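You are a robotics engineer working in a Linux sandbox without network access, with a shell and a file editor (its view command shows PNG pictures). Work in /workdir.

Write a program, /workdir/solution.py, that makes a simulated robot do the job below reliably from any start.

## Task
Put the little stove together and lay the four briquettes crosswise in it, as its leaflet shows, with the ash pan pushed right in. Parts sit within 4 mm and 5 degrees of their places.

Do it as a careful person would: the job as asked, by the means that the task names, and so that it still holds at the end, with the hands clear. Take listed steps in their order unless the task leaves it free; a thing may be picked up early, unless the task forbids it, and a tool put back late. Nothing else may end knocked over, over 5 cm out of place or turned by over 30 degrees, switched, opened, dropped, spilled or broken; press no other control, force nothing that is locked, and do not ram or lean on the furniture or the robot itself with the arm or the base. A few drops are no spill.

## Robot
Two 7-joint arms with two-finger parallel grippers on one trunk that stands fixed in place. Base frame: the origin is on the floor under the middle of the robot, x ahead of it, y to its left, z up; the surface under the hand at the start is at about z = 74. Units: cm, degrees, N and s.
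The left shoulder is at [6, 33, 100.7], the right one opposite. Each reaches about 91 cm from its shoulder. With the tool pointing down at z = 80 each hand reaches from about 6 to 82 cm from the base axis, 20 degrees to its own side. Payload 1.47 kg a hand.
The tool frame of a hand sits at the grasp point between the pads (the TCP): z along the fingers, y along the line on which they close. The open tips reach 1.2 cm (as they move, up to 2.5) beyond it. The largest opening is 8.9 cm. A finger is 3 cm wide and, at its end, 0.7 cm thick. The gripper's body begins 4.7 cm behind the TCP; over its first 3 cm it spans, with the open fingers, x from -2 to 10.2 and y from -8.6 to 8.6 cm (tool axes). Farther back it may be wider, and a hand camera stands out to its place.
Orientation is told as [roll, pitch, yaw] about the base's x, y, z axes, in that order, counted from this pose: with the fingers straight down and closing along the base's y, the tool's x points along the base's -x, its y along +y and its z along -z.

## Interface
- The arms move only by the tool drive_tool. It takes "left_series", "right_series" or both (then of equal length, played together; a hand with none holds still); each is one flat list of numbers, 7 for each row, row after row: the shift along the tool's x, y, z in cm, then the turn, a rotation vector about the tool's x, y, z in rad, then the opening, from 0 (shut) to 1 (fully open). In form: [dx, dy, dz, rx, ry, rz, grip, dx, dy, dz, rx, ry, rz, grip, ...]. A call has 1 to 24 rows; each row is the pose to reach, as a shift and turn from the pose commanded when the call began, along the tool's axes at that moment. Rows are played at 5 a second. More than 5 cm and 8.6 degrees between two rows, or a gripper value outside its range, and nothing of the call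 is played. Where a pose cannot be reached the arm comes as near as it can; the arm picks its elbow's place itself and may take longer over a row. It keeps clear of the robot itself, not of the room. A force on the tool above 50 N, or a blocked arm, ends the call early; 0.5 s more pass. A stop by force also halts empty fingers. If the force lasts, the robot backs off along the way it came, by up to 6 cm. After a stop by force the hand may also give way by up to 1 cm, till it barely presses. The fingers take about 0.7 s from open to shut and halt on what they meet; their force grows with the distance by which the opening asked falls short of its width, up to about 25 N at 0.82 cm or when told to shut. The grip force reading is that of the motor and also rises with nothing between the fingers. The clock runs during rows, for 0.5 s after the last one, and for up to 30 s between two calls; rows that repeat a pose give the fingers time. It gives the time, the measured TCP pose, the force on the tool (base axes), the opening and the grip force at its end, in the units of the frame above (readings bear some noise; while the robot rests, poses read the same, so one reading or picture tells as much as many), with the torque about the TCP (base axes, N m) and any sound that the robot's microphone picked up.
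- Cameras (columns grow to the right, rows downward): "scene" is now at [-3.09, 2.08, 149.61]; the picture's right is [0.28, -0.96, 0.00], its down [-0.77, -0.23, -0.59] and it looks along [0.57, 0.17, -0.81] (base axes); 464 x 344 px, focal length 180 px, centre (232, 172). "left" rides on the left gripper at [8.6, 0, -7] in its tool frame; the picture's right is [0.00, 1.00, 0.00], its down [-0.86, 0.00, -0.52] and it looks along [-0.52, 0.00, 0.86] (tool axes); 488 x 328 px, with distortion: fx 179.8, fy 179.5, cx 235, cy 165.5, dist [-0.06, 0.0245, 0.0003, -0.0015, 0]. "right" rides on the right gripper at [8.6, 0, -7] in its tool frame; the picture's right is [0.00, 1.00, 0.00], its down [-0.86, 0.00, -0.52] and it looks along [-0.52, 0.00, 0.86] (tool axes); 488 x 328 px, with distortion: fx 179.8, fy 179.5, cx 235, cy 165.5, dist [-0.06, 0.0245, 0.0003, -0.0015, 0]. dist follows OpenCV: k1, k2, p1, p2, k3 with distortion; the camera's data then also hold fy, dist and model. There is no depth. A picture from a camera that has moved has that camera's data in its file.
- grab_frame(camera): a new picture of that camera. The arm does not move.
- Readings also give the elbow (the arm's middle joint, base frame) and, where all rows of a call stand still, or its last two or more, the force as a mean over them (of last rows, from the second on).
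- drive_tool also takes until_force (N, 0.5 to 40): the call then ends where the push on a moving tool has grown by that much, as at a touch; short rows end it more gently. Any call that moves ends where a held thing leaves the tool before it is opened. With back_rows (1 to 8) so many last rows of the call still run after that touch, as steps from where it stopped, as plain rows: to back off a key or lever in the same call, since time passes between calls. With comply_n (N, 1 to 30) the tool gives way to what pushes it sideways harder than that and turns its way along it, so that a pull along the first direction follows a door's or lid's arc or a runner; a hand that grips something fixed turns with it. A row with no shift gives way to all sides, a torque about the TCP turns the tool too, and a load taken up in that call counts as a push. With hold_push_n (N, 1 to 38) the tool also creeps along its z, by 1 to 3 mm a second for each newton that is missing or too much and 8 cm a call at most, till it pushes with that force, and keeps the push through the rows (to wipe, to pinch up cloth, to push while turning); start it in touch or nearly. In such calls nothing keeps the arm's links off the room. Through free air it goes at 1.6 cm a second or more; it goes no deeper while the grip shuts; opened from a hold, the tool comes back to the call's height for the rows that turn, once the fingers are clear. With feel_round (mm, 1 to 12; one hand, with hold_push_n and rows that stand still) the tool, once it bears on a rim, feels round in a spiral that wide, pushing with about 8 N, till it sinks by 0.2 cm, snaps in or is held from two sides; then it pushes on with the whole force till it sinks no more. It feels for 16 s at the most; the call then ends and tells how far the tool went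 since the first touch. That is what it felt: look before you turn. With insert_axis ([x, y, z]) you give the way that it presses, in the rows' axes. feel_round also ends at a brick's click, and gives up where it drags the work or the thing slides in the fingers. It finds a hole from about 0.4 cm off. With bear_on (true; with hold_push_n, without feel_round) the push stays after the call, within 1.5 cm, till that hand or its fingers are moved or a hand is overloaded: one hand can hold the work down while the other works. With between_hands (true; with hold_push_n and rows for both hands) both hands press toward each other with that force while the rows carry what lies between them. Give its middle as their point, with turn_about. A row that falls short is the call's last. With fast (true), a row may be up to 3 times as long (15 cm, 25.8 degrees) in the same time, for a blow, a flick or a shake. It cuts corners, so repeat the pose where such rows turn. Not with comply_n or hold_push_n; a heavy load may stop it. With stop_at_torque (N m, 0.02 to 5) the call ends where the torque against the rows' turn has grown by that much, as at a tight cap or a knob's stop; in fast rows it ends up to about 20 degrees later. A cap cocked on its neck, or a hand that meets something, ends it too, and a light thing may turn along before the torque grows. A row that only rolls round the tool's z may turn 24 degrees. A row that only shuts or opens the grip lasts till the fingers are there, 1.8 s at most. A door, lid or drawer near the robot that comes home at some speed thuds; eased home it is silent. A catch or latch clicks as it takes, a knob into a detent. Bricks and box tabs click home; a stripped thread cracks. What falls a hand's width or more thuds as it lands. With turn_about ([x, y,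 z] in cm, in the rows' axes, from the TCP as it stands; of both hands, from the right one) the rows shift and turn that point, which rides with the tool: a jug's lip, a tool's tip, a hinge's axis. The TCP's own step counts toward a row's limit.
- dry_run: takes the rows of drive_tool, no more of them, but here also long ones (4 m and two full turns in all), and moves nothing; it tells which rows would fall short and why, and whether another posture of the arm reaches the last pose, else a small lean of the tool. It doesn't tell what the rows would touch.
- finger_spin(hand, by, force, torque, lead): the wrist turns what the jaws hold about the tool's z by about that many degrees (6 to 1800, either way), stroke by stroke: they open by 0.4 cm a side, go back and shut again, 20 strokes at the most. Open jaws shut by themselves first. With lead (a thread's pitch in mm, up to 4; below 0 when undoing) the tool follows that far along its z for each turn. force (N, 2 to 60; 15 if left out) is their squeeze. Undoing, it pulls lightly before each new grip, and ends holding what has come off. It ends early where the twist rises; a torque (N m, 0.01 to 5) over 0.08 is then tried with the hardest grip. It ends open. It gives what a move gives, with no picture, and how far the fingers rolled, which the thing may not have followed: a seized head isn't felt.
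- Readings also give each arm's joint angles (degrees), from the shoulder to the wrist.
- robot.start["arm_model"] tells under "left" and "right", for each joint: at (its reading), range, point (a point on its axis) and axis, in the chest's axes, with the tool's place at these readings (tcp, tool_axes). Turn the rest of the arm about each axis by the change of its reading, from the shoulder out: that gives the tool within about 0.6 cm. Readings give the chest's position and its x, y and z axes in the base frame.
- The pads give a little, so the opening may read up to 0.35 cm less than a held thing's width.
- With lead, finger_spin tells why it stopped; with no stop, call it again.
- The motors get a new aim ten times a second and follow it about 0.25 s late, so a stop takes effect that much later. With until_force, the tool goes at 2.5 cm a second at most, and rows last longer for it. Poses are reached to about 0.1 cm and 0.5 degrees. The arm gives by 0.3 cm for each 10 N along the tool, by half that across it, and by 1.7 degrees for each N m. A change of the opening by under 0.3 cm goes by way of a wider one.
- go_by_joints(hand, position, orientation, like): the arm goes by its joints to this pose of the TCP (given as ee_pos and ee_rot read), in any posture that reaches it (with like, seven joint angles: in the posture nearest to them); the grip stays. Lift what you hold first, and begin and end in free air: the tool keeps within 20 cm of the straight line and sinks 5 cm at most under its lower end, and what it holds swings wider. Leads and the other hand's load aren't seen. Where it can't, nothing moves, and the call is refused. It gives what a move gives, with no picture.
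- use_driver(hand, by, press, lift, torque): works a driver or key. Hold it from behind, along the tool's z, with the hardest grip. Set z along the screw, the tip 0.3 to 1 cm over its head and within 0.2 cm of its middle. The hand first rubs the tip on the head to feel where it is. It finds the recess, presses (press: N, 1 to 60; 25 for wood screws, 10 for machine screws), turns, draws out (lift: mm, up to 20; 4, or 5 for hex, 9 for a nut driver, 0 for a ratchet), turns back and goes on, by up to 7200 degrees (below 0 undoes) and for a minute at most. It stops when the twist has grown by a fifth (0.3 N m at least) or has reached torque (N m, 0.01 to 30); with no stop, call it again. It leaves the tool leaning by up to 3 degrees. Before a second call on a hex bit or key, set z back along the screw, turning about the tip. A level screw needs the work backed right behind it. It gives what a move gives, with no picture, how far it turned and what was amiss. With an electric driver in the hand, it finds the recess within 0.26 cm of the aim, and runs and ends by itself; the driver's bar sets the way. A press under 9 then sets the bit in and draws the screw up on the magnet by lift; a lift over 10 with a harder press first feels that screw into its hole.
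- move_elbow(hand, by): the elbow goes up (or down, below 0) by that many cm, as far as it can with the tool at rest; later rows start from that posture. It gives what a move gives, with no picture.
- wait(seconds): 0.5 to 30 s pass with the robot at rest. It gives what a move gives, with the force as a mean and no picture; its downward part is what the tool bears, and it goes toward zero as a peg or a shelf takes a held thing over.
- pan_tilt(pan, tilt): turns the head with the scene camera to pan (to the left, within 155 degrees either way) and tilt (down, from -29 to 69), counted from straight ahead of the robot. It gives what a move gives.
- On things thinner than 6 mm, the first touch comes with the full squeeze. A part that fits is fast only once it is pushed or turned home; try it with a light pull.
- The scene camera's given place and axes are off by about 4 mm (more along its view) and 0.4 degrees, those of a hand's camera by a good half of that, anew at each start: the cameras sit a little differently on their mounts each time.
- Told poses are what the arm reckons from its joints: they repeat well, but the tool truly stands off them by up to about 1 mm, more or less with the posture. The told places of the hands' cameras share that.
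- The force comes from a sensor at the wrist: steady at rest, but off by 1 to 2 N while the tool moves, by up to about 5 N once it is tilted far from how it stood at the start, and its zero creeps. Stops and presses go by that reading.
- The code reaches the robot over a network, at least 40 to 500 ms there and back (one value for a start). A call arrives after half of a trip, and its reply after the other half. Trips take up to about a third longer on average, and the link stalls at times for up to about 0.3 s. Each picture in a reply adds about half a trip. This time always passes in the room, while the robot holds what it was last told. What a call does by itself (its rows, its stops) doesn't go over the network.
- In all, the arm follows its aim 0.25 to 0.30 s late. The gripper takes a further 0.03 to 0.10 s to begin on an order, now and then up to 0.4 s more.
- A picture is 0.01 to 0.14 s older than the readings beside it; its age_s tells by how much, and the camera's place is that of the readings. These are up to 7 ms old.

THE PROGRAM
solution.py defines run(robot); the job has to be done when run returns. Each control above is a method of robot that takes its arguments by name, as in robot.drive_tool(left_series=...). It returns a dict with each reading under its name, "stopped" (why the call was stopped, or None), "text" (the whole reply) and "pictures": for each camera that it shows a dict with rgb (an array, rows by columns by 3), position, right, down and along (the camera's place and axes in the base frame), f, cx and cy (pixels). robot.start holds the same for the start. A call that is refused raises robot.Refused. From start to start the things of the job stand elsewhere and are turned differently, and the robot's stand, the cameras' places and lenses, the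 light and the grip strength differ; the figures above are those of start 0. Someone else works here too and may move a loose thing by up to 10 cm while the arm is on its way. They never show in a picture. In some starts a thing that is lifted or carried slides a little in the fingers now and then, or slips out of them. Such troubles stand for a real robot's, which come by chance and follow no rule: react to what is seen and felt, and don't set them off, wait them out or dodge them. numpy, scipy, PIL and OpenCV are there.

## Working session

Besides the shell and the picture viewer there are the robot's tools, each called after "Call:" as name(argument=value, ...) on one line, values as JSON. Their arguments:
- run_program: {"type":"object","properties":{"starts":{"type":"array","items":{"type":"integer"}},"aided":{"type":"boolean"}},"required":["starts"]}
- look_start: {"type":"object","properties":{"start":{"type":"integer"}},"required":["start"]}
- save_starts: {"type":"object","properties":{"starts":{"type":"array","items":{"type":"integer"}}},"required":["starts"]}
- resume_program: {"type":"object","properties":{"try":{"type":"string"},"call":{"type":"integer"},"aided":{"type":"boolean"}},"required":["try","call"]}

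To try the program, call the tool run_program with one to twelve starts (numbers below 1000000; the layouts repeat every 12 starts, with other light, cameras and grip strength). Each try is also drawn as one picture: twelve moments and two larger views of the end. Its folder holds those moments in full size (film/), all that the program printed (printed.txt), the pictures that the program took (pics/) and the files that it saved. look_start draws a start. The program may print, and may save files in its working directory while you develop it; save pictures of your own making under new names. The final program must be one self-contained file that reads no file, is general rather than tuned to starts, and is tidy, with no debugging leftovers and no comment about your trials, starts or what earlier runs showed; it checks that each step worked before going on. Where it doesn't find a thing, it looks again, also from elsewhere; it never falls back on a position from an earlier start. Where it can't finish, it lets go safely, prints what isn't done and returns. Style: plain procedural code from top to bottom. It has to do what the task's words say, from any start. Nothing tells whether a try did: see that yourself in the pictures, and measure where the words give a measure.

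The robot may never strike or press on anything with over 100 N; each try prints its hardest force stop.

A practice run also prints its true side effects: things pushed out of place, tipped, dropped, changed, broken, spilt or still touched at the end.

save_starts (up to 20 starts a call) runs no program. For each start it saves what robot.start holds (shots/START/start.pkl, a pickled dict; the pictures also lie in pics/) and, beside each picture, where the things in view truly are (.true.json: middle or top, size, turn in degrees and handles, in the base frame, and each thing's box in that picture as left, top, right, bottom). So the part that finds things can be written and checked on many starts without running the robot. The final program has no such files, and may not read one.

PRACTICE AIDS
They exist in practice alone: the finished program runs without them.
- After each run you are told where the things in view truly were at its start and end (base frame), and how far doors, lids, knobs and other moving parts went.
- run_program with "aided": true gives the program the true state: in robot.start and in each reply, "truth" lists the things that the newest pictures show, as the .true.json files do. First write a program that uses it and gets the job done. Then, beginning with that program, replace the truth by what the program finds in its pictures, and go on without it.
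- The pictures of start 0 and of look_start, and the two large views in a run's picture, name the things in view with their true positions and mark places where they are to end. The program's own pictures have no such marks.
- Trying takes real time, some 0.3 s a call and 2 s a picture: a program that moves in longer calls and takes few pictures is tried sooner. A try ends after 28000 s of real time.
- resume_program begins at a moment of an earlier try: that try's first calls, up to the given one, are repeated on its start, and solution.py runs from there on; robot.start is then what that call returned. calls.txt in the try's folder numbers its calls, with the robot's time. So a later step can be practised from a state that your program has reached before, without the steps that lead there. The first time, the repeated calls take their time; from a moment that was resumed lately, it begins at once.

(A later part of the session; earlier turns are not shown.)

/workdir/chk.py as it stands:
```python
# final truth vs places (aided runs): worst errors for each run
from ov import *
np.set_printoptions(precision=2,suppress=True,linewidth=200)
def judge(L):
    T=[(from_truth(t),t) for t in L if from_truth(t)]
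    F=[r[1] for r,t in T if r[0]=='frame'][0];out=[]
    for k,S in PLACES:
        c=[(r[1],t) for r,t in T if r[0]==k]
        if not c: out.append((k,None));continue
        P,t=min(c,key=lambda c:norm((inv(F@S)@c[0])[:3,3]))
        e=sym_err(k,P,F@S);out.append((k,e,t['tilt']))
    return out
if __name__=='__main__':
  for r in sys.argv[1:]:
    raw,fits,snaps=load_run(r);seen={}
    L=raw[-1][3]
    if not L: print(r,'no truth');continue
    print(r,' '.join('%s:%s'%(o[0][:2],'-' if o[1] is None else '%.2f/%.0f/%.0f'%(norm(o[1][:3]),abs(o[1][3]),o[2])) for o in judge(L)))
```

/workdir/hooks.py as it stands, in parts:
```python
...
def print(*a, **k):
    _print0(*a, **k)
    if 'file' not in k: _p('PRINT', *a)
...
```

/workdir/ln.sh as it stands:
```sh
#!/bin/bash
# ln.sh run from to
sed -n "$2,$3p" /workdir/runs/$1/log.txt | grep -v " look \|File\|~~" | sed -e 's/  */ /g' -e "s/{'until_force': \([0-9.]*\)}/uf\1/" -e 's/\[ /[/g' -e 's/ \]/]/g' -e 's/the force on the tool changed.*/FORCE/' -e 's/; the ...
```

```bash
cd /workdir; ./ln.sh 017_start27 266 415
```

```text
 389.6 >> build_in 3
 389.6 grasp briquette [75.43 -20.65] 13.7 right lean 20 x -0.2 across -8
 389.6 grasp briquette [72.78 -14.94] 10.8 right lean 5 x 2.0 across -8
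 389.6 grasp briquette [71.8 -9.19] 9.5 right lean 10 x 0.1 across 8
 389.6 >> take briquette right 
 403.3 #168 r 3 [54.25 13.23 93.99] [-0.3 5. 112.2] F [-0.1 -0.3 0.1] op 4.21 
 406.1 #169 r 10 [71.86 -8.24 94.38] [7.9 9.7 -179.9] F [0. -0.7 -0.1] op 4.68 
 406.1 fit51 loose briquette share 0.75 moved [0.02 -0.02 -0.] [-0. 0. 1.1] ERR [-0.21 0.13 0.01] -0.3 tilt 0.0/0
 406.1 fit52 loose briquette share 0.76 moved [0. 0. -0.] [-0. 0. 0.] ERR [-0.21 0.13 0.01] -0.3 tilt 0.0/0
 412.1 #171 r 5 uf8 [71.84 -8.19 82.32] [7.9 10.1 -179.1] F [0.2 0. -0.8] op 4.68 
 412.1 fit53 loose briquette share 0.76 moved [0.01 0.04 0.] [-0. -0. 0.2] ERR [-0.22 0.08 0.02] -0.1 tilt 0.0/0
 412.1 fit54 loose briquette share 0.73 moved [0. 0. 0.01] [-0. -0. 0.] ERR [-0.22 0.08 0.02] -0.1 tilt 0.0/0
 415.0 #173 r 6 uf6 [71.82 -8.8 77.89] [7.9 10.2 -178.6] F [0.1 0.1 -0.6] op 4.68 
 416.5 #174 r 3 [71.81 -8.82 77.89] [7.9 10.2 -178.6] F [0.5 -0.3 -0.5] op 3.56 
 416.5 fit55 take briquette share 0.81 moved [0.04 0.03 0.06] [0.1 -0.14 0.11] ERR [-0.26 0.03 0.07] -0.9 tilt 0.2/1
 418.5 #176 r 5 [71.78 -8.88 80.9] [7.9 10.2 -178.6] F [0.1 -0.5 -1.2] op 3.56 
 418.5 >> lower_in right 
 420.4 #177 r 5 [71.78 -8.76 95.3] [7.9 10.2 -178.5] F [0.3 -0.3 -1.] op 3.53 
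 424.6 #178 r 17 [49.11 10.94 95.21] [8. 9.9 -66.5] F [0.3 -0.1 -1.1] op 3.49 
 424.6 fit56 held briquette share 0.64 moved [-0. 0.01 0.03] [0.03 -0.01 0.04] ERR [-0.06 0.14 0.33] 0.1 tilt 0.3/5
 424.6 fit57 frame frame share 0.74 moved [-0.04 -0.04 0.05] [-0. 0.02 -0.05] ERR [-0.11 -0.18 0.15] 0.0 tilt 0.1/0
 424.6 >> line_up right False
 430.1 #180 r 12 uf6 [49.11 10.87 84.] [8.2 10.1 -66.5] F [0.1 -0.5 -0.9] op 3.49 
 430.1 fit58 held briquette share 0.56 moved [-0.02 0.02 -0.02] [0.03 0. 0.05] ERR [-0.02 0.13 0.27] 0.1 tilt 0.1/6
 430.1 fit59 frame frame share 0.86 moved [0.06 0.07 -0.07] [-0.05 0.02 0.14] ERR [-0.06 -0.12 0.08] 0.2 tilt 0.1/0
 430.1 misfit 0.14 [-0.04 -0.13 -0.11] [-0.02 -0.07 -0.07]
 431.5 #182 r 1 uf6 [49.2 10.94 84.08] [8.2 10.1 -66.5] F [0.2 -0.5 -1.] op 3.49 
 431.5 fit60 held briquette share 0.58 moved [-0.01 0.02 -0.02] [0.03 -0. 0.06] ERR [0.01 0.17 0.3] 0.1 tilt 0.1/6
 431.5 fit61 frame frame share 0.86 moved [0.01 0.01 0.02] [-0.01 0.02 0.] ERR [-0.05 -0.11 0.1] 0.2 tilt 0.1/0
 431.5 misfit 0.01 [0. 0.01 -0.01] [0.01 -0.09 -0.08]
 432.9 #184 r 1 uf3 [49.23 10.91 83.98] [8.2 10.1 -66.5] F [0. -0.9 -1.3] op 3.49 
 434.6 #185 r 5 uf3 [49.26 10.97 83.11] [8.2 10.2 -66.5] F [0.5 -0.3 0.] op 3.49 stopped in row 5 (right hand): FORCE
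 434.6 >> release right 
 436.4 #186 r 3 [49.27 10.97 83.11] [8.2 10.2 -66.5] F [0.3 -0.4 -0.3] op 3.82 
 437.7 #187 r 3 [49.27 10.97 83.11] [8.2 10.2 -66.5] F [0.2 -0.4 -0.1] op 4.21 
 439.2 #188 r 4 [48.69 10.63 87.52] [8.2 10.2 -66.5] F [0.5 -0.3 -0.1] op 4.21 
 439.2 fit62 frame frame share 0.90 moved [-0.02 -0.03 -0.03] [-0.04 -0.02 -0.02] ERR [-0.07 -0.14 0.08] 0.2 tilt 0.2/0
 439.2 fit63 placed briquette share 0.64 moved [-0. 0.27 0.] [-0. -0.02 0.31] ERR [-0.1 0.16 0.01] 0.5 tilt 0.1/0
 439.2 off_place 3 briquette 0.30 0.3
 439.2 PRINT Looking again, as the briquette does not sit right.
 439.2 >> let_go
 441.1 #190 r 3 [48.66 10.66 94.54] [8.3 10.2 -66.5] F [0. -0.3 -0.2] op 4.21 
 446.0 #191 r 21 [36.15 -55.08 106.] [-0.2 -0.1 144.1] F [0.3 0. 0.] op 4.21 
 447.3 #192 go_by r 0 {'position': [36, -55, 106]} [36.02 -54.96 105.98] [-0.1 0. 144.2] F [0.3 -0.5 -0.2] op 4.21 
 447.3 >> survey
 451.4 #193 l 17 [40.25 30.44 100.46] [0.3 19.7 107.3] F [-0.2 -0.1 0.8] op 8.89 
 455.0 #195 l 13 [62.33 33.91 100.53] [0.3 20.2 -178.8] F [0.3 0.1 1.7] op 8.89 
 457.5 #197 l 7 [57.42 5.65 100.42] [0.1 20.2 -143.3] F [0.6 0. 1.7] op 8.89 
 460.9 #199 l 12 [35.96 55.04 106.03] [0.2 0. -143.8] F [0. -0.3 0.8] op 8.89 
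 462.3 #200 go_by l 0 {'position': [36, 55, 106]} [35.98 55.07 105.98] [0. 0. -143.8] F [0.5 0. 0.7] op 8.89 
 466.6 #201 r 18 [41.11 -24.68 100.47] [0. 19.9 -98.8] F [0.1 -0.8 -0.4] op 8.89 
 470.2 #203 r 13 [62.38 -28.4 100.4] [0. 19.8 -175.4] F [0.2 -0.1 -0.9] op 8.89 
 473.4 #205 r 7 [57.22 -0.07 100.5] [-0.1 20.2 148.2] F [0.3 -0.2 -0.7] op 8.89 
 477.6 #207 r 13 [36. -55.08 105.85] [-0.3 -0.1 143.9] F [-0.1 -0.2 -0.5] op 8.89 
 479.8 #208 go_by r 0 {'position': [36, -55, 106]} [36.02 -54.96 106.03] [0.1 0.3 143.9] F [-0.1 -0.4 -0.3] op 8.89 
 485.5 #209 l 24 [54.19 14.03 95.3] [0. 10.1 40.6] F [0. -0.3 -0.1] op 8.89 
 488.5 #211 l 10 [52.11 9.79 95.4] [-0.2 -10.1 95.7] F [0.4 0. 0.5] op 8.89 
 491.8 #213 l 11 [47.8 13.96 95.08] [0. 15.1 155.2] F [0.8 -0.1 1.6] op 8.89 
 495.0 #215 l 11 [53.73 13.42 95.53] [-0.2 -9.7 -144.4] F [0.1 -0.3 0.3] op 8.89 
 497.9 #217 l 10 [51.91 9.06 95.34] [0.2 9.9 -89.6] F [0.4 -0.1 0.6] op 8.89 
 497.9 fit64 frame frame share 0.78 moved [0.08 0.11 0.] [0.11 -0.11 -0.19] ERR [0.01 -0.1 0.12] 0.1 tilt 0.1/0
 497.9 fit65 find_again briquette share 0.63 moved [0.03 -0.57 -0.43] [0.35 0.07 -1.24] ERR [-0.14 0.73 -0.42] -0.8 tilt 0.3/0
 497.9 fit66 find_again briquette share 0.62 moved [0. -0.02 -0.03] [0.01 0.02 0.07] ERR [-0.14 0.74 -0.45] -0.7 tilt 0.3/0
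 497.9 >> check_stove 
 497.9 fit67 placed pan share 0.52 moved [0.02 -0.06 0.04] [-0.39 -0.27 0.22] ERR [-0.1 -0.1 0.17] 0.3 tilt 0.4/0
 497.9 off_place 0 pan 0.07 0.5
 497.9 fit68 placed briquette share 0.76 moved [-0. 0.1 0.] [-0. -0.03 -0.04] ERR [-0.17 0.03 0.05] -0.1 tilt 0.1/0
 497.9 off_place 2 briquette 0.04 0.2
 497.9 found None [('fr', 51.9, 12.0, -68), ('pa', 44.7, 9.0, 22), ('gr', 52.1, 11.9, 112), ('br', 54.4, 13.0, -68), ('br', 49.2, 10.9, -69), ('na', 64.5, 25.3, 113), ('na', 67.6, 26.7, 112), ('wi', 7
 497.9 off_place 3 briquette 0.58 0.8
 497.9 >> build_in 3
 497.9 grasp briquette [49.15 10.89] 17.5 left lean 5 x -0.0 across -8
 497.9 >> take briquette left 
 529.0 #219 l 22 [48.33 10.63 94.37] [-8.1 4.8 110.6] F [0.5 0.2 1.1] op 4.68 
 529.0 fit69 loose briquette share 0.45 moved [0.25 -0.19 -0.] [-0. 0. 0.64] ERR [-0.38 0.94 -0.46] -0.0 tilt 0.2/0
 529.0 fit70 loose briquette share 0.45 moved [0. -0. 0.] [0. 0. 0.] ERR [-0.39 0.94 -0.46] -0.0 tilt 0.2/0
 529.0 PRINT Looking again, as the briquette is not where it was.
 529.0 >> let_go
 533.0 #221 l 15 [36.02 55.05 106.05] [0.1 -0.2 -144.] F [0.3 -0.2 0.3] op 4.68 
 534.3 #222 go_by l 0 {'position': [36, 55, 106]} [36.01 55.02 106.] [0.1 -0.1 -144.] F [0.2 -0.1 0.4] op 4.68 
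 534.3 >> survey
 538.4 #223 l 17 [40.24 30.42 100.39] [-0.2 19.7 107.1] F [0. 0.3 0.8] op 8.89 
 542.0 #225 l 13 [62.37 34.02 100.52] [0.1 19.9 -179.1] F [0.4 0.3 1.7] op 8.89 
 544.4 #227 l 7 [57.62 5.73 100.46] [0.3 20.2 -142.9] F [1.1 0.3 1.3] op 8.89 
 547.8 #229 l 12 [36. 55.1 106.] [0.2 0. -143.9] F [0. -0.5 0.4] op 8.89 
 549.2 #230 go_by l 0 {'position': [36, 55, 106]} [36.01 55.03 106.03] [0.1 0. -143.9] F [0.1 -0.2 0.4] op 8.89 
 553.5 #231 r 18 [41.1 -24.61 100.43] [-0.1 19.8 -98.5] F [0.1 -0.4 -0.2] op 8.89 
 557.1 #233 r 13 [62.37 -28.54 100.54] [0.1 20. -175.5] F [-0.1 -0.5 -0.8] op 8.89 
 559.5 #235 r 7 [57.25 -0.04 100.58] [-0.4 20.1 147.6] F [0.8 -0.5 -0.6] op 8.89 
 564.5 #237 r 13 [36.17 -54.94 105.93] [0. 0. 144.1] F [0.3 -0.3 -0.4] op 8.89 
 566.7 #238 go_by r 0 {'position': [36, -55, 106]} [35.99 -55. 106.03] [-0.1 0.1 144.1] F [0.2 -0.2 -0.5] op 8.89 
 572.2 #239 l 24 [54.24 14.03 95.36] [0. 10.2 40.4] F [0. -0.6 0.1] op 8.89 
 575.2 #241 l 10 [52.11 9.81 95.48] [-0.3 -10.1 95.7] F [0. -0.2 0.8] op 8.89 
 578.4 #243 l 11 [47.87 13.97 94.95] [-0.1 15.1 155.3] F [0.1 0.2 1.2] op 8.89 
 581.7 #245 l 11 [53.75 13.39 95.51] [-0.3 -9.9 -144.3] F [-0.4 -0.6 -0.3] op 8.89 
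 584.8 #247 l 10 [51.92 8.98 95.39] [0.1 10.2 -89.7] F [0.3 -0.2 0.4] op 8.89 
 584.8 fit71 frame frame share 0.78 moved [0.08 0.09 -0.02] [0.04 -0.14 -0.12] ERR [0.02 -0.09 0.11] 0.1 tilt 0.1/0
 584.8 fit72 find_again briquette share 0.63 moved [-0.04 0.04 -0.01] [-0.09 0.86 -1.09] ERR [-0.1 0.71 -0.47] -1.8 tilt 1.1/0
 584.8 fit73 find_again briquette share 0.62 moved [-0.01 0. 0.] [-0.01 0.06 -0.08] ERR [-0.09 0.71 -0.47] -1.9 tilt 1.1/0
 584.8 >> check_stove 
 584.8 fit74 placed pan share 0.52 moved [0.02 -0.01 0.01] [-0.19 -0.36 -0.09] ERR [-0.08 -0.12 0.18] 0.2 tilt 0.8/0
 584.8 off_place 0 pan 0.10 0.9
 584.8 fit75 placed briquette share 0.76 moved [-0. -0.01 0.01] [0. -0.02 -0.06] ERR [-0.17 0.02 0.05] -0.1 tilt 0.1/0
 584.8 off_place 2 briquette 0.05 0.3
 584.8 found None [('fr', 51.9, 12.0, -68), ('pa', 44.8, 9.0, 22), ('gr', 52.1, 11.9, 112), ('br', 54.4, 13.0, -68), ('br', 49.2, 11.0, -70), ('na', 67.6, 26.7, 112), ('na', 64.5, 25.3, 113), ('wi', 7
 584.8 off_place 3 briquette 0.57 2.2
 584.8 >> build_in 3
 584.8 grasp briquette [49.18 10.95] 17.2 left lean 5 x -2.0 across -8
 584.8 >> take briquette left 
 617.0 #249 l 22 [47.64 12.53 94.27] [-8. 3.9 109.2] F [0.2 -0.2 1.] op 4.72 
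 617.0 fit76 loose briquette share 0.49 moved [-0.37 -0.29 0.] [0. 0. 1.65] ERR [0.29 0.98 -0.46] -0.2 tilt 1.1/0
 617.0 fit77 loose briquette share 0.51 moved [-0. -0. 0.] [0. -0. 0.01] ERR [0.29 0.98 -0.46] -0.2 tilt 1.1/0
 621.1 #251 l 3 uf8 [47.29 12.71 86.8] [-8.1 3.8 111.3] F [0.3 0. 1.3] op 4.72 
 621.1 fit78 loose briquette share 0.38 moved [0.56 -0.05 0.] [-0. 0. 0.83] ERR [-0.27 1.03 -0.47] 0.6 tilt 1.1/0
 621.1 fit79 loose briquette share 0.30 moved [0. -0. 0.] [0. 0. -0.] ERR [-0.27 1.04 -0.46] 0.6 tilt 1.1/0
 621.1 PRINT Looking again, as the briquette is not where it was.
 621.1 >> let_go
 622.8 #253 l 3 [47.26 12.7 94.4] [-8.2 3.9 111.2] F [0.4 -0.2 1.] op 4.72 
```

```bash
cd /workdir; python chk.py 017_start2{3,4,5,6,8,9} 2>&1 | tail -30; cat ov.py | head -60
```

```text
017_start23 pa:0.05/0/0 gr:0.11/1/0 br:0.17/0/0 br:0.11/0/0 br:0.18/0/0 br:0.11/1/0 na:0.12/1/0 na:0.15/1/0 wi:0.19/0/0 wi:0.14/0/0 po:0.08/1/0 po:0.06/0/0
017_start24 pa:0.11/0/0 gr:0.11/0/0 br:0.20/0/0 br:0.21/0/0 br:0.14/0/0 br:0.17/0/0 na:0.13/0/0 na:0.10/0/0 wi:0.12/0/0 wi:0.17/0/0 po:0.12/0/0 po:0.11/0/0
017_start25 pa:0.14/0/0 gr:0.12/0/0 br:0.13/1/0 br:0.13/0/0 br:0.19/0/0 br:0.10/1/0 na:0.13/0/0 na:0.14/0/0 wi:0.11/0/0 wi:0.13/0/0 po:0.07/0/0 po:0.09/0/0
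017_start26 pa:0.07/0/0 gr:0.18/0/0 br:0.17/0/0 br:0.13/0/0 br:0.14/0/0 br:0.12/0/0 na:0.10/0/0 na:0.16/0/0 wi:0.18/0/0 wi:0.12/0/0 po:0.10/0/0 po:0.06/0/0
017_start28 pa:0.07/0/0 gr:0.10/0/0 br:0.15/0/0 br:0.22/0/0 br:0.19/0/0 br:0.15/0/0 na:0.14/0/0 na:0.15/0/0 wi:0.10/0/0 wi:0.11/0/0 po:0.09/0/0 po:0.05/0/0
017_start29 pa:0.02/0/0 gr:0.12/0/0 br:0.19/0/0 br:0.17/0/0 br:0.13/0/0 br:0.13/1/0 na:0.14/0/0 na:0.15/0/0 wi:0.14/0/0 wi:0.11/0/0 po:0.12/0/0 po:0.09/0/0
# usage: ov.py run out cols scale fitid...   draws fits;  vN draws a bare view
from dev import *
import sys
def load_run(r):
    raw,fits,snaps,wood=pickle.load(open(f'/workdir/runs/{r}/data.pkl','rb'))
    reset();state['wood']=wood;state['held']={}
    return raw,fits,snaps
def V(raw,i):
    v=view_of(*raw[i][:3]);v['id']=i;return v
def sheet(ims,cols,out):
    H,W=ims[0].shape[:2];M=np.zeros((H*((len(ims)+cols-1)//cols),W*cols,3),np.uint8)
    for i,im in enumerate(ims): M[i//cols*H:i//cols*H+H,i%cols*W:i%cols*W+W]=im
    cv2.imwrite(out,M)
if __name__=='__main__':
    raw,fits,snaps=load_run(sys.argv[1]);ims=[];s=float(sys.argv[3])
    for a in sys.argv[4:]:
        if a[0]=='v': im=draw(V(raw,int(a[1:])),[],s=s);t=a
        else:
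            ff=[fits[int(b)] for b in a.split('+')];f=ff[0];state['mount']=f['mount'];v=V(raw,f['ids'][-1])
            im=cv2.resize((255*(v['image'].clip(0,255)/255)**.7).astype(np.uint8)[...,::-1],None,fx=s,fy=s,interpolation=cv2.INTER_CUBIC)
            for g,c in zip(ff,((0,255,0),(0,255,255),(255,0,255),(0,0,255))):
                P,D,S=visible_edges(g['kind'],g['R'],v,g['others'])
                if len(P):
                    for p in pixels(v,placed(inv(camera(v))@g['R'],P)): cv2.circle(im,tuple(np.round((p+.5)*s-.5).astype(int).tolist()),1 if s>2 else 0,c,-1)
            im=cv2.rotate(im,cv2.ROTATE_180);t=a+' '+' '.join('%.2f'%g['share'] for g in ff)
        im=np.ascontiguousarray(im);cv2.putText(im,t,(5,18),0,0.6,(0,255,255),2);ims.append(im)
    sheet(ims,int(sys.argv[2]),'/workdir/pics/m.png')
```

```bash
cd /workdir; cat t19.py; cat t22.py; ls runs | tr '\n' ' '
```

```text
import re,sys
for r in sys.argv[1:]:
    g=[];out=[];op=None;tl=None
    for l in open(f'runs/{r}/log.txt'):
        if '>> build_in' in l: g=[]
        m=re.search(r'grasp briquette \[.*\] ([\d.]+) (\w+) lean (\S+) x (\S+) across (\S+)',l)
        if m: g.append((float(m[1]),m[3],m[5]))
        m=re.search(r'measure_held briquette.*tilt \S+/(\d+)',l)
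        if m: tl=m[1]
        m=re.search(r'(build_in|measure_placed) briquette.*tilt \S+/(\d+)',l)
        if m and g: b=min(g);out.append(f'[{b[1]},{b[2]}]{tl}->{m[2]}');g=[]
    print(r,*out)
# true briquettes in the frame over time
from ov import *
np.set_printoptions(precision=2,suppress=True,linewidth=200)
raw,fits,snaps=load_run(sys.argv[1]);last=None
for i,x in enumerate(raw):
    L=x[3]
    F=[from_truth(t)[1] for t in L if t['name']=='stove frame']
    if F:
        o=[(placed(inv(F[0]),t['centre']).round(1).tolist(),t['tilt'],t['size'],round(t['foot_top_z'][1]-t['foot_top_z'][0],1)) for t in L if t['name']=='test briquette' and norm(placed(inv(F[0]),t['centre'])[:2])<5]
        s=str(o)
        if s!=last and o: print(i,s)
        last=s
002_start1 003_start3 004_start8 005_start1 006_start3 007_start0 008_start1 008_start10 008_start11 008_start12 008_start2 008_start3 008_start4 008_start5 008_start6 008_start7 008_start8 008_start9 009_start0 009_start7 009_start8 010_start0 010_start7 010_start8 011_start7 012_start0 012_start10 012_start4 012_start8 013_start0 013_start1 013_start10 013_start11 013_start2 013_start3 013_start4 013_start5 013_start6 013_start7 013_start8 013_start9 014_start11 014_start3 014_start6 015_start13 015_start14 015_start15 015_start16 015_start17 015_start18 016_start19 016_start20 016_start21 016_start22 017_start23 017_start24 017_start25 017_start26 017_start27 017_start28 017_start29 017_start30 
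```

```bash
cd /workdir; grep -n ">> build_in\|PRINT" runs/017_start30/log.txt | head -24; grep -n ">> build_in\|PRINT" runs/017_start23/log.txt | head -24;  grep -n ">> build_in\|PRINT" runs/017_start26/log.txt | head -24
```

```text
91: 176.4 >> build_in 0
177: 311.8 >> build_in 1
236: 362.9 >> build_in 2
278: 424.3 >> build_in 3
321: 487.0 >> build_in 4
361: 520.1 >> build_in 5
400: 554.1 >> build_in 6
421: 577.7 PRINT Looking again, as the narrow tile slipped out of the fingers.
462: 636.8 >> build_in 6
505: 683.1 >> build_in 7
552: 722.0 >> build_in 8
595: 759.5 >> build_in 9
637: 795.2 >> build_in 10
660: 822.5 PRINT Looking again, as the pot rest slipped out of the fingers.
708: 882.1 >> build_in 10
730: 913.9 PRINT Looking again, as the pot rest slipped out of the fingers.
778: 971.0 >> build_in 10
819:1014.7 >> build_in 11
831:1029.1 PRINT Looking again, as the fingers met something on their way to the pot rest.
882:1090.6 >> build_in 11
894:1110.8 PRINT Looking again, as the fingers met something on their way to the pot rest.
945:1169.1 >> build_in 11
957:1189.4 PRINT Looking again, as the fingers met something on their way to the pot rest.
1008:1245.3 >> build_in 11
106: 226.7 >> build_in 0
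313: 591.9 >> build_in 1
362: 637.6 >> build_in 2
409: 684.1 >> build_in 3
457: 733.1 >> build_in 4
497: 768.1 >> build_in 5
536: 801.7 >> build_in 6
587: 843.5 >> build_in 7
647: 883.9 >> build_in 8
755: 935.3 PRINT Looking again, as the wide tile does not go down into its place.
810:1009.6 >> build_in 8
852:1049.4 >> build_in 9
894:1087.7 >> build_in 10
946:1127.7 >> build_in 11
1018:1182.7 PRINT The stove is together.
48:  89.1 >> build_in 0
132: 235.0 >> build_in 1
181: 285.8 >> build_in 2
223: 335.9 >> build_in 3
266: 387.3 >> build_in 4
306: 423.8 >> build_in 5
350: 459.0 >> build_in 6
395: 501.8 >> build_in 7
403: 505.7 PRINT Looking again, as the narrow tile is not where it was.
445: 562.3 >> build_in 7
456: 573.6 PRINT Looking again, as the narrow tile is not where it was.
499: 634.2 >> build_in 7
540: 673.5 >> build_in 8
593: 715.0 >> build_in 9
635: 754.4 >> build_in 10
682: 798.1 >> build_in 11
759: 862.4 PRINT The stove is together.
```

```bash
cd /workdir; cat > t26.py <<'E'
# briquette: across lean, opening at line-up, true roll, true across error after release
import re,sys,glob,os
rows=[]
for r in sorted(glob.glob('runs/01[3-9]_*'))+sorted(glob.glob('runs/0[2-9]?_*')):
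    if not os.path.exists(r+'/log.txt'): continue
    g=[];op=None;tl=None;op0=None
    for l in open(f'{r}/log.txt'):
        if '>> build_in' in l: g=[];tl=None
        m=re.search(r'grasp briquette \[.*\] ([\d.]+) (\w+) lean (\S+) x (\S+) across (\S+)',l)
        if m: g.append((float(m[1]),m[3],m[5]))
        m=re.search(r' op ([\d.]+)',l)
        if m: last=float(m[1])
        m=re.search(r'measure_held briquette.*tilt \S+/(\d+)',l)
        if m: tl=m[1];op=last
        if 'take briquette share' in l: op0=last
        m=re.search(r'measure_placed briquette share (\S+) moved \[\s*(\S+)\s+(\S+)',l)
        if m and g and tl: b=min(g);rows.append((abs(int(b[2])),op,int(tl),int(b[1]),op0,m[3],r[5:]));g=[]
for x in sorted(rows):
    if x[0] or x[2]>1: print(*x)
import numpy as np
o=np.array([x[1] for x in rows if x[0]==0]);print(len(o),np.percentile(o,[0,10,50,90,100]))
E
python t26.py
```

```text
0 3.48 3 10 3.48 0.05 015_start13
0 3.48 4 10 3.48 0. 017_start24
4 3.48 1 5 3.48 -0.02 014_start3
4 3.48 1 5 3.48 0.11 017_start29
4 3.48 1 10 3.48 -0.09 017_start24
4 3.48 2 10 3.48 -0.17 015_start16
4 3.48 4 15 3.53 0.09 016_start22
4 3.5 1 10 3.5 0.09 015_start15
4 3.51 1 5 3.51 0.11 015_start17
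4 3.53 0 5 3.53 0.03 017_start28
8 3.48 5 5 3.56 0.11 017_start29
8 3.48 6 10 3.56 0.23 017_start24
8 3.48 7 10 3.56 0.29 014_start3
8 3.49 5 10 3.55 0.44 014_start11
8 3.49 6 10 3.56 0.27 017_start27
8 3.52 3 15 3.56 0.11 015_start13
8 3.53 3 0 3.56 0.03 017_start30
8 3.53 4 5 3.53 -0.19 017_start27
8 3.53 4 10 3.56 -0.15 017_start28
8 3.55 0 0 3.55 -0.19 015_start18
8 3.55 0 5 3.55 -0.01 014_start11
8 3.55 0 5 3.55 -0.05 017_start26
8 3.55 0 10 3.55 -0.12 017_start25
8 3.55 0 15 3.55 -0.02 017_start25
8 3.55 1 5 3.55 -0. 015_start18
8 3.55 1 10 3.55 -0.08 017_start25
8 3.55 1 10 3.55 0.07 017_start26
8 3.55 1 15 3.55 -0.13 016_start22
8 3.55 30 0 3.55 0.03 014_start11
8 3.56 0 0 3.56 -0.02 014_start6
8 3.56 0 0 3.56 -0.04 014_start6
8 3.56 0 0 3.56 -0.07 016_start21
8 3.56 0 5 3.56 -0.12 015_start16
8 3.56 0 10 3.56 -0.03 016_start20
8 3.56 0 10 3.56 0.01 017_start23
8 3.56 0 10 3.56 0.02 015_start14
8 3.56 1 0 3.56 -0.07 017_start30
8 3.56 1 0 3.56 0.04 016_start21
8 3.56 1 5 3.56 0.01 017_start23
8 3.56 1 5 3.56 0.02 015_start14
8 3.56 1 10 3.56 -0.07 016_start20
8 3.56 1 10 3.56 0.54 015_start13
8 3.57 0 10 3.57 0.01 015_start15
8 3.59 5 10 3.56 0.04 017_start29
8 3.6 19 0 3.6 0.3 014_start11
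35 [3.46 3.47 3.48 3.49 3.5 ]
```

```bash
cd /workdir; ./ln.sh 017_start30 400 421; ./ln.sh 017_start30 637 660;  ./ln.sh 017_start30 708 731; ./ln.sh 017_start30 770 790;  ./ln.sh 017_start30 815 832
```

```text
 554.1 >> build_in 6
 554.1 grasp narrow tile [66.89 39.43] 3.5 left lean -0 x -0.0 across 0
 554.1 grasp narrow tile [70.29 39.49] 6.3 left lean -0 x -0.0 across 0
 554.1 >> take narrow tile left 
 556.5 #238 r 2 [50.83 15.88 94.14] [-0.1 10.2 -146.4] F [0.4 0. -0.6] op 4.19 
 561.2 #239 r 16 [35.75 -54.91 106.14] [0.1 0.1 144.] F [0.4 0.1 -0.2] op 4.19 
 562.5 #240 go_by r 0 {'position': [36, -55, 106]} [36.04 -55. 106.04] [0. 0.1 144.] F [0.4 0.1 -0.4] op 4.19 
 566.4 #241 l 16 [66.93 39.49 93.84] [0.3 -0.3 89.6] F [0. 0.1 0.3] op 2.45 
 566.4 fit86 loose narrow tile share 0.72 moved [0.16 -0.02 -0.01] [0. -0.01 -0.18] ERR [-0.09 0.01 -0.04] -0.5 tilt 0.0/0
 566.4 fit87 loose narrow tile share 0.72 moved [0. -0. -0.01] [0. -0.01 -0.] ERR [-0.09 0.01 -0.05] -0.5 tilt 0.0/0
 569.6 #243 l 2 uf8 [66.88 39.59 88.28] [-0.1 -0.2 89.8] F [0.4 -0.1 0.] op 2.45 
 569.6 fit88 loose narrow tile share 0.76 moved [-0.03 0.01 -0.02] [-0. 0. -0.01] ERR [-0.06 -0. -0.06] -0.5 tilt 0.0/0
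 569.6 fit89 loose narrow tile share 0.81 moved [-0.01 0. -0.02] [-0. -0.01 -0.01] ERR [-0.05 -0.01 -0.08] -0.5 tilt 0.0/0
 572.5 #245 l 6 uf6 [66.88 39.6 83.8] [-0.1 -0.3 89.8] F [-0.1 0.1 0.1] op 2.45 
 574.0 #246 l 3 [66.88 39.61 83.83] [-0.2 0.1 89.5] F [0. 0.5 0.1] op 1.21 
 574.0 fit90 take narrow tile share 0.78 moved [-0.01 0.01 -0.04] [0.01 -0.09 -0.17] ERR [-0.05 0.05 -0.1] 0.3 tilt 0.2/0
 575.9 #248 l 5 [66.86 39.6 86.89] [-0.2 0. 89.5] F [0. 0.3 -0.1] op 0.0 
 577.7 #249 l 3 [66.86 39.59 86.86] [-0.2 0. 89.5] F [0.1 0.3 -0.2] op 2.39 
 577.7 PRINT Looking again, as the narrow tile slipped out of the fingers.
 795.2 >> build_in 10
 795.2 grasp pot rest [34.08 -0.03] 1.6 right lean -0 x 0.0 across 0
 795.2 grasp pot rest [50.66 -14.23] 1.7 right lean -0 x 0.0 across 0
 795.2 >> take pot rest right 
 797.0 #369 l 1 [46.78 9.84 94.2] [-0.2 -14.7 123.9] F [-0.2 0. -0.1] op 1.87 
 800.6 #370 l 14 [35.99 54.97 106.1] [0.2 0.1 -144.1] F [0.2 0.3 -0.2] op 1.87 
 801.8 #371 go_by l 0 {'position': [36, 55, 106]} [36.02 54.96 105.99] [-0.1 0.3 -144.1] F [-0.2 0.2 0.1] op 1.87 
 806.5 #372 r 19 [33.81 0.06 93.83] [0.2 0. -64.1] F [0.5 -0.3 -0.6] op 3.56 
 806.5 fit145 loose pot rest share 0.91 moved [0.04 0.04 -0.03] [-0. -0.01 0.1] ERR [0.09 -0.05 -0.02] -0.2 tilt 0.0/0
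 806.5 fit146 loose pot rest share 0.91 moved [-0. 0. -0.02] [-0. -0.01 0.01] ERR [0.08 -0.04 -0.03] -0.2 tilt 0.0/0
 812.6 #374 r 5 uf8 [34.1 -0.11 81.09] [0.2 0. -64.2] F [0.6 -0.5 -0.7] op 3.56 
 812.6 fit147 loose pot rest share 0.90 moved [0.01 0. 0.] [-0. -0. 0.01] ERR [0.1 -0.04 -0.02] -0.2 tilt 0.0/0
 812.6 fit148 loose pot rest share 0.85 moved [0.01 -0. 0.01] [0. -0. -0.01] ERR [0.11 -0.04 -0.01] -0.2 tilt 0.0/0
 815.5 #376 r 5 uf6 [34.04 -0. 76.62] [-0.1 -0.5 -64.2] F [0.5 -0.4 -0.3] op 3.56 
 817.0 #377 r 3 [34.03 -0.02 76.62] [-0.1 -0.4 -64.2] F [-0.8 -1.6 1.7] op 1.8 
 817.0 fit149 take pot rest share 0.85 moved [0.01 -0.01 -0.] [0.03 0.07 0.01] ERR [0.1 -0.03 -0.02] -0.2 tilt 0.1/0
 819.0 #379 r 5 [34.06 -0.03 79.63] [0. -0.5 -64.2] F [0.5 -0.3 -3.3] op 1.8 
 819.0 >> lower_in right 
 820.8 #380 r 5 [34.02 -0.04 94.15] [-0.1 -0.2 -64.1] F [0.3 -0.4 -0.5] op 0.0 
 822.5 #381 r 3 [34.03 -0.02 94.19] [-0.2 -0.2 -64.1] F [0.2 -0.3 -0.3] op 3.6 
 822.5 PRINT Looking again, as the pot rest slipped out of the fingers.
 882.1 >> build_in 10
 882.1 grasp pot rest [34.36 0.13] 2.1 right lean -0 x 0.0 across 0
 882.1 grasp pot rest [50.66 -14.23] 2.2 right lean -0 x 0.0 across 0
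 882.1 >> take pot rest right 
 890.7 #410 l 11 [36.08 54.9 105.88] [0. 0. -143.8] F [-0.1 0.4 0.] op 8.84 
 893.3 #411 go_by l 0 {'position': [36, 55, 106]} [35.97 55. 106.04] [0.1 0.2 -143.8] F [-0.1 -0.1 -0.2] op 8.87 
 897.8 #412 r 19 [34.36 0.23 93.93] [-0.1 -0.1 -66.6] F [0.6 -0.2 -0.7] op 3.56 
 897.8 fit158 loose pot rest share 0.91 moved [0.04 0.02 -0.03] [-0. -0.01 0.18] ERR [0.03 -0.09 -0.02] 0.6 tilt 0.0/0
 897.8 fit159 loose pot rest share 0.91 moved [-0. 0. -0.02] [-0. -0.01 0.01] ERR [0.03 -0.09 -0.04] 0.6 tilt 0.0/0
 904.0 #414 r 5 uf8 [34.34 0.09 81.07] [-0.1 0. -66.7] F [0.4 -0.5 -0.4] op 3.56 
 904.0 fit160 loose pot rest share 0.90 moved [0.01 -0. 0.01] [-0. 0. -0.] ERR [0.04 -0.09 -0.01] 0.6 tilt 0.0/0
 904.0 fit161 loose pot rest share 0.86 moved [0.01 -0. 0.01] [-0. 0. -0.01] ERR [0.05 -0.09 0.01] 0.6 tilt 0.0/0
 906.9 #416 r 5 uf6 [34.31 0.18 76.63] [-0.1 0. -66.2] F [0.8 -0.4 -0.4] op 3.56 
 908.6 #417 r 3 [34.32 0.19 76.64] [-0.1 0. -66.2] F [-0.1 -1.3 0.7] op 1.8 
 908.6 fit162 take pot rest share 0.85 moved [0. -0.02 0.01] [-0.07 0.02 -0.01] ERR [0.01 -0.1 -0.] -0.3 tilt 0.0/0
 910.6 #419 r 5 [34.36 0.16 79.69] [0. 0. -66.2] F [0.6 -0.6 -3.2] op 1.8 
 910.6 >> lower_in right 
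 912.3 #420 r 5 [34.31 0.21 94.28] [0.1 0. -66.2] F [0.5 -0.7 0.3] op 0.0 
 913.9 #421 r 3 [34.33 0.23 94.17] [0.1 0. -66.2] F [0.3 -0.5 -0.4] op 3.6 
 913.9 PRINT Looking again, as the pot rest slipped out of the fingers.
 913.9 >> let_go
 971.0 off_place 6 narrow tile 0.17 0.8
 971.0 fit168 placed narrow tile share 0.74 moved [0. 0.07 -0.] [0.47 -0.22 -0.03] ERR [0.07 -0.17 -0.17] -0.2 tilt 1.3/0
 971.0 off_place 7 narrow tile 0.13 1.4
 971.0 fit169 placed wide tile share 0.84 moved [0.01 -0.01 0.] [-0.2 -0.06 0.04] ERR [0. 0.12 -0.21] -0.3 tilt 1.1/0
 971.0 off_place 9 wide tile 0.07 1.0
 971.0 fit170 placed wide tile share 0.83 moved [-0.02 -0.04 -0.02] [-0.34 0.09 0.1] ERR [-0.04 0.04 -0.14] -0.3 tilt 0.8/0
 971.0 off_place 8 wide tile 0.12 0.9
 971.0 found None [('fr', 52.5, 13.7, -57), ('pa', 46.0, 9.2, 34), ('gr', 52.6, 13.6, 124), ('br', 54.0, 11.5, 33), ('br', 54.7, 15.1, 123), ('br', 51.0, 15.9, -146), ('br', 50.3, 12.2, 123), ('na', 5
 971.0 >> build_in 10
 971.0 grasp pot rest [50.67 -14.22] 2.3 right lean -0 x 0.0 across 0
 971.0 grasp pot rest [41.55 4.72] 132.6 left lean 5 x -0.0 across -3
 971.0 >> take pot rest right 
 980.4 #450 l 11 [35.96 55.12 105.89] [0.5 -0.1 -144.3] F [-0.1 0.3 0.2] op 8.84 
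 982.1 #451 go_by l 0 {'position': [36, 55, 106]} [35.99 55.02 106.01] [0.1 0.1 -143.8] F [-0.3 0. 0.5] op 8.84 
 986.9 #452 r 20 [50.7 -14.19 93.9] [0.1 -0.2 -61.6] F [0.6 -0.2 -0.7] op 3.56 
 986.9 fit171 loose pot rest share 0.89 moved [0.03 0.03 -0.01] [-0. -0.01 -0.04] ERR [0.1 -0.1 -0.03] 0.4 tilt 0.0/0
 986.9 fit172 loose pot rest share 0.89 moved [-0. 0. -0.01] [0. -0.01 0.] ERR [0.1 -0.1 -0.03] 0.4 tilt 0.0/0
 993.0 #454 r 5 uf8 [50.58 -14.24 81.12] [0.1 -0.1 -61.7] F [0.9 -0.4 -0.2] op 3.56 
 993.0 fit173 loose pot rest share 0.89 moved [-0.02 -0.01 0.01] [-0. -0.01 -0.11] ERR [0.08 -0.11 -0.02] 0.3 tilt 0.0/0
1014.7 fit180 frame frame share 0.82 moved [0.05 -0.02 0.01] [0.02 -0.02 0.01] ERR [-0.04 -0.03 -0.06] 0.5 tilt 0.1/0
1014.7 fit181 placed pot rest share 0.84 moved [0.01 -0.02 0.11] [0.05 -0.01 -0.12] ERR [0.02 0.05 -0.01] 0.3 tilt 0.1/0
1014.7 off_place 10 pot rest 0.12 0.1
1014.7 >> build_in 11
1014.7 grasp pot rest [41.55 4.72] 134.1 right lean -0 x -0.0 across 3
1014.7 >> take pot rest right 
1020.6 #471 r 12 [41.24 4.46 93.95] [3. -0.2 -56.] F [0.5 -0.6 -0.5] op 3.56 
1020.6 fit182 loose pot rest share 0.60 moved [-0.01 -0.18 0.01] [0. -0. -0.31] ERR [-0.01 -0.26 0.94] -0.5 tilt 0.0/153
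1020.6 fit183 loose pot rest share 0.61 moved [-0. -0. 0.01] [0. -0. -0.01] ERR [-0.01 -0.26 0.95] -0.5 tilt 0.0/153
1026.8 #473 r 5 uf8 [41.12 4.44 81.12] [2.9 -0.2 -56.5] F [0.3 -0.7 -0.6] op 3.56 
1026.8 fit184 loose pot rest share 0.63 moved [-0.01 0.02 0.02] [0.01 -0. 0.73] ERR [-0.02 -0.24 0.96] 0.2 tilt 0.0/153
1026.8 fit185 loose pot rest share 0.45 moved [-0.01 -0. 0.01] [0. -0. 0.03] ERR [-0.03 -0.24 0.97] 0.2 tilt 0.0/153
1029.1 #475 r 5 uf6 [41.19 4.55 79.21] [3. -0.1 -56.] F [-0.6 -0.9 1.6] op 3.56 stopped in row 4 (right hand): FORCE
1029.1 PRINT Looking again, as the fingers met something on their way to the pot rest.
1029.1 >> let_go
```

```bash
cd /workdir; cat t15.py; grep -l "slipped" runs/*/log.txt | while read f; do echo $f $(grep -h "slipped" $f | sed -e 's/PRINT Looking again, as the//' -e 's/slipped.*//'); done
```

```text
# true grip over time for each held episode
from ov import *
np.set_printoptions(precision=2,suppress=True,linewidth=200)
NAME={'frame':'stove frame','pan':'ash pan','pot rest':'pot rest','grate':'grate','briquette':'test briquette','narrow tile':'narrow clay tile','wide tile':'wide clay tile'}
for r in sys.argv[1:]:
    raw,fits,snaps=load_run(r)
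    ep=[];prev=None
    for i,f in enumerate(fits):
        if f['who']=='measure_loose': prev=None
        if f['who']!='measure_held': continue
        vid=f['ids'][-1];h,pic,op,L=raw[vid]
        told=pose(pic['position']);told[:3,:3]=np.array([pic['right'],pic['down'],pic['along']]).T
        tool=told@inv(CAMERA)
        c=[t for t in L if t['name']==NAME[f['kind']]]
        if not c: continue
        t=min(c,key=lambda t:norm(np.array(t['centre'])-placed(f['R'],bounds(f['kind'])[0].mean(0))))
        p=placed(inv(tool),t['centre'])
        if prev is None: ep.append((f['kind'],[]));prev=1
        if not ep[-1][1] or ep[-1][1][-1][0]!=vid: ep[-1][1].append((vid,p,t['tilt']))
    for k,e in ep:
        P=np.array([x[1] for x in e]);d=np.ptp(P,axis=0)
        if d.max()>0.22 or max(x[2] for x in e)>1: print(r,k,d,[(x[0],(x[1]-P[0]).round(1).tolist(),x[2]) for x in e][:9])
runs/014_start11/log.txt 962.4 pot rest
runs/014_start3/log.txt 576.4 pot rest
runs/015_start15/log.txt 676.4 pot rest
runs/017_start24/log.txt 137.1 pan
runs/017_start30/log.txt 577.7 narrow tile 822.5 pot rest 913.9 pot rest
```

```bash
cd /workdir; OMP_NUM_THREADS=1 timeout 500 python t15.py $(ls runs | grep "^01[3457]_") 2>&1 | grep -v briquette | cut -c1-260 | head -50
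```

```text
013_start0 wide tile [0.07 0.1  0.02] [(81, [0.0, 0.0, 0.0], 4), (82, [-0.0, 0.1, 0.0], 0), (83, [-0.0, 0.1, -0.0], 0), (84, [0.0, 0.0, 0.0], 1)]
013_start0 wide tile [0.06 0.04 0.04] [(89, [0.0, 0.0, 0.0], 10), (90, [0.1, -0.0, 0.0], 1), (91, [0.0, -0.0, -0.0], 1)]
013_start1 narrow tile [0.27 0.1  0.07] [(65, [0.0, 0.0, 0.0], 0), (66, [0.3, -0.1, -0.0], 0), (67, [0.3, -0.1, 0.0], 0), (68, [0.2, -0.1, 0.1], 0)]
013_start1 narrow tile [0.29 0.07 0.07] [(73, [0.0, 0.0, 0.0], 0), (74, [0.3, -0.0, -0.1], 0), (75, [0.3, -0.1, -0.0], 0)]
013_start1 wide tile [0.14 0.12 0.09] [(89, [0.0, 0.0, 0.0], 8), (90, [0.0, -0.1, 0.1], 1), (91, [0.1, -0.1, 0.1], 1)]
013_start10 wide tile [0.04 0.17 0.07] [(81, [0.0, 0.0, 0.0], 6), (82, [0.0, -0.1, 0.0], 1), (83, [-0.0, -0.2, 0.0], 0), (84, [0.0, -0.1, 0.1], 0)]
013_start10 wide tile [0.12 0.17 0.08] [(89, [0.0, 0.0, 0.0], 10), (90, [0.1, -0.2, -0.0], 1), (91, [0.1, -0.1, -0.1], 1), (92, [0.1, -0.2, -0.0], 1)]
013_start11 narrow tile [0.24 0.09 0.06] [(120, [0.0, 0.0, 0.0], 0), (121, [-0.2, -0.1, 0.0], 1), (122, [-0.2, -0.1, 0.0], 0), (123, [-0.2, -0.1, 0.0], 0), (124, [-0.2, -0.1, 0.1], 0), (125, [-0.2, -0.1, -0.0], 0)]
013_start11 wide tile [0.25 0.2  0.4 ] [(130, [0.0, 0.0, 0.0], 2), (131, [0.0, 0.1, -0.1], 0), (132, [0.1, 0.2, 0.0], 0), (133, [0.1, 0.2, -0.1], 0), (135, [-0.1, -0.0, 0.3], 4)]
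013_start4 pan [0.23 0.06 0.11] [(18, [0.0, 0.0, 0.0], 0), (19, [-0.1, 0.0, 0.0], 0), (20, [-0.2, 0.0, 0.0], 0), (21, [-0.2, 0.1, 0.1], 0), (22, [-0.2, 0.1, 0.1], 0)]
013_start4 wide tile [0.12 0.05 0.08] [(80, [0.0, 0.0, 0.0], 5), (81, [-0.1, 0.0, -0.1], 1), (82, [-0.1, 0.0, -0.1], 1), (83, [-0.1, 0.1, -0.0], 1)]
013_start4 wide tile [0.16 0.16 0.09] [(88, [0.0, 0.0, 0.0], 9), (89, [-0.0, 0.2, -0.0], 0), (90, [-0.0, 0.1, -0.0], 0), (91, [-0.1, 0.1, 0.0], 0), (92, [0.0, 0.1, -0.1], 0), (94, [0.1, 0.0, -0.0], 10)]
013_start4 wide tile [0.01 0.08 0.06] [(103, [0.0, 0.0, 0.0], 9), (104, [-0.0, 0.1, -0.0], 0), (105, [-0.0, 0.1, -0.1], 0)]
013_start5 narrow tile [0.23 0.08 0.09] [(90, [0.0, 0.0, 0.0], 0), (91, [0.2, 0.1, -0.0], 1), (92, [0.2, 0.1, 0.1], 1)]
013_start5 wide tile [0.12 0.1  0.03] [(97, [0.0, 0.0, 0.0], 4), (98, [0.1, -0.1, 0.0], 0), (99, [0.1, -0.1, 0.0], 0)]
013_start5 wide tile [0.08 0.1  0.04] [(104, [0.0, 0.0, 0.0], 11), (105, [0.1, -0.1, 0.0], 0), (106, [0.1, -0.1, 0.0], 0), (107, [0.1, -0.1, 0.0], 1)]
013_start6 narrow tile [0.14 0.17 0.12] [(83, [0.0, 0.0, 0.0], 0), (84, [0.0, -0.1, -0.1], 0), (85, [-0.0, -0.1, -0.0], 0), (86, [0.0, -0.1, -0.0], 2), (87, [0.0, -0.2, -0.1], 2), (88, [0.1, -0.1, -0.0], 2), (89, [0.0, -0.1, -0.0], 2), (90, [-0.0, -0.1, 0.0], 
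013_start6 narrow tile [0.05 0.22 0.11] [(115, [0.0, 0.0, 0.0], 0), (116, [-0.0, -0.2, -0.1], 0), (117, [-0.0, -0.1, -0.0], 0), (118, [-0.1, -0.1, -0.1], 0), (119, [-0.0, -0.2, -0.1], 0)]
013_start6 wide tile [0.04 0.12 0.04] [(133, [0.0, 0.0, 0.0], 4), (134, [-0.0, -0.1, -0.0], 0), (135, [-0.0, -0.1, -0.0], 0)]
013_start6 wide tile [0.07 0.17 0.03] [(140, [0.0, 0.0, 0.0], 11), (141, [-0.0, 0.2, -0.0], 0), (142, [-0.0, 0.1, -0.0], 0), (143, [-0.1, 0.2, -0.0], 0)]
013_start7 narrow tile [0.09 0.04 0.24] [(69, [0.0, 0.0, 0.0], 0), (70, [0.1, 0.0, 0.2], 0), (71, [0.1, 0.0, 0.2], 0)]
013_start7 wide tile [0.03 0.14 0.02] [(76, [0.0, 0.0, 0.0], 4), (77, [0.0, 0.1, 0.0], 0), (78, [0.0, 0.1, 0.0], 0)]
013_start7 wide tile [0.08 0.05 0.04] [(83, [0.0, 0.0, 0.0], 11), (84, [0.1, 0.0, -0.0], 0), (85, [0.0, 0.0, -0.0], 0), (86, [0.1, 0.0, -0.0], 0)]
013_start7 pot rest [0.24 0.1  0.05] [(107, [0.0, 0.0, 0.0], 0), (108, [-0.2, 0.1, 0.0], 0), (109, [-0.2, 0.1, 0.1], 0)]
013_start8 wide tile [0.08 0.1  0.06] [(79, [0.0, 0.0, 0.0], 6), (80, [-0.1, 0.1, 0.0], 0), (81, [-0.1, 0.1, 0.1], 1), (82, [-0.1, 0.1, 0.0], 0), (83, [-0.1, 0.0, 0.0], 1)]
013_start8 wide tile [0.21 0.08 0.08] [(88, [0.0, 0.0, 0.0], 11), (89, [-0.1, 0.0, -0.0], 1), (90, [-0.1, 0.0, -0.1], 1), (91, [-0.2, 0.0, -0.1], 1), (92, [-0.1, -0.0, -0.1], 0)]
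013_start9 narrow tile [0.26 0.21 0.03] [(91, [0.0, 0.0, 0.0], 0), (92, [0.2, -0.2, 0.0], 0), (93, [0.3, -0.1, 0.0], 0)]
013_start9 narrow tile [0.08 0.13 0.09] [(98, [0.0, 0.0, 0.0], 2), (99, [0.1, -0.1, 0.0], 1), (100, [0.0, -0.1, 0.0], 0), (101, [0.1, -0.1, 0.0], 0), (102, [0.0, -0.1, 0.1], 2), (103, [0.0, -0.1, 0.0], 0), (104, [0.1, -0.1, -0.0], 0)]
013_start9 wide tile [0.02 0.1  0.08] [(109, [0.0, 0.0, 0.0], 6), (110, [-0.0, -0.1, 0.1], 0), (111, [-0.0, -0.1, 0.0], 0)]
013_start9 wide tile [0.03 0.11 0.08] [(116, [0.0, 0.0, 0.0], 12), (117, [0.0, -0.1, 0.1], 1), (118, [0.0, -0.1, 0.1], 1), (119, [0.0, -0.1, 0.1], 1), (120, [0.0, -0.1, 0.1], 1)]
017_start23 pan [0.03 0.1  0.31] [(33, [0.0, 0.0, 0.0], 0), (34, [0.0, 0.0, 0.2], 2), (35, [0.0, 0.1, 0.3], 1), (36, [0.0, 0.0, 0.3], 1)]
017_start23 wide tile [0.1  0.1  0.11] [(128, [0.0, 0.0, 0.0], 1), (129, [-0.0, 0.0, 0.0], 1), (130, [-0.0, -0.1, 0.1], 1), (131, [0.1, -0.0, 0.1], 2), (132, [-0.0, 0.0, 0.1], 3), (133, [-0.0, 0.0, 0.0], 4), (134, [0.0, 0.0, 0.0], 4), (135, [0.0, 0.0, 0.1], 3)
017_start27 pan [0.02 0.11 0.07] [(26, [0.0, 0.0, 0.0], 3), (27, [0.0, -0.0, 0.1], 0), (28, [0.0, 0.0, -0.0], 0), (29, [0.0, 0.1, -0.0], 0)]
017_start29 wide tile [0.07 0.05 0.48] [(90, [0.0, 0.0, 0.0], 0), (91, [-0.1, -0.0, 0.5], 1), (92, [-0.0, -0.0, 0.5], 1)]
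```

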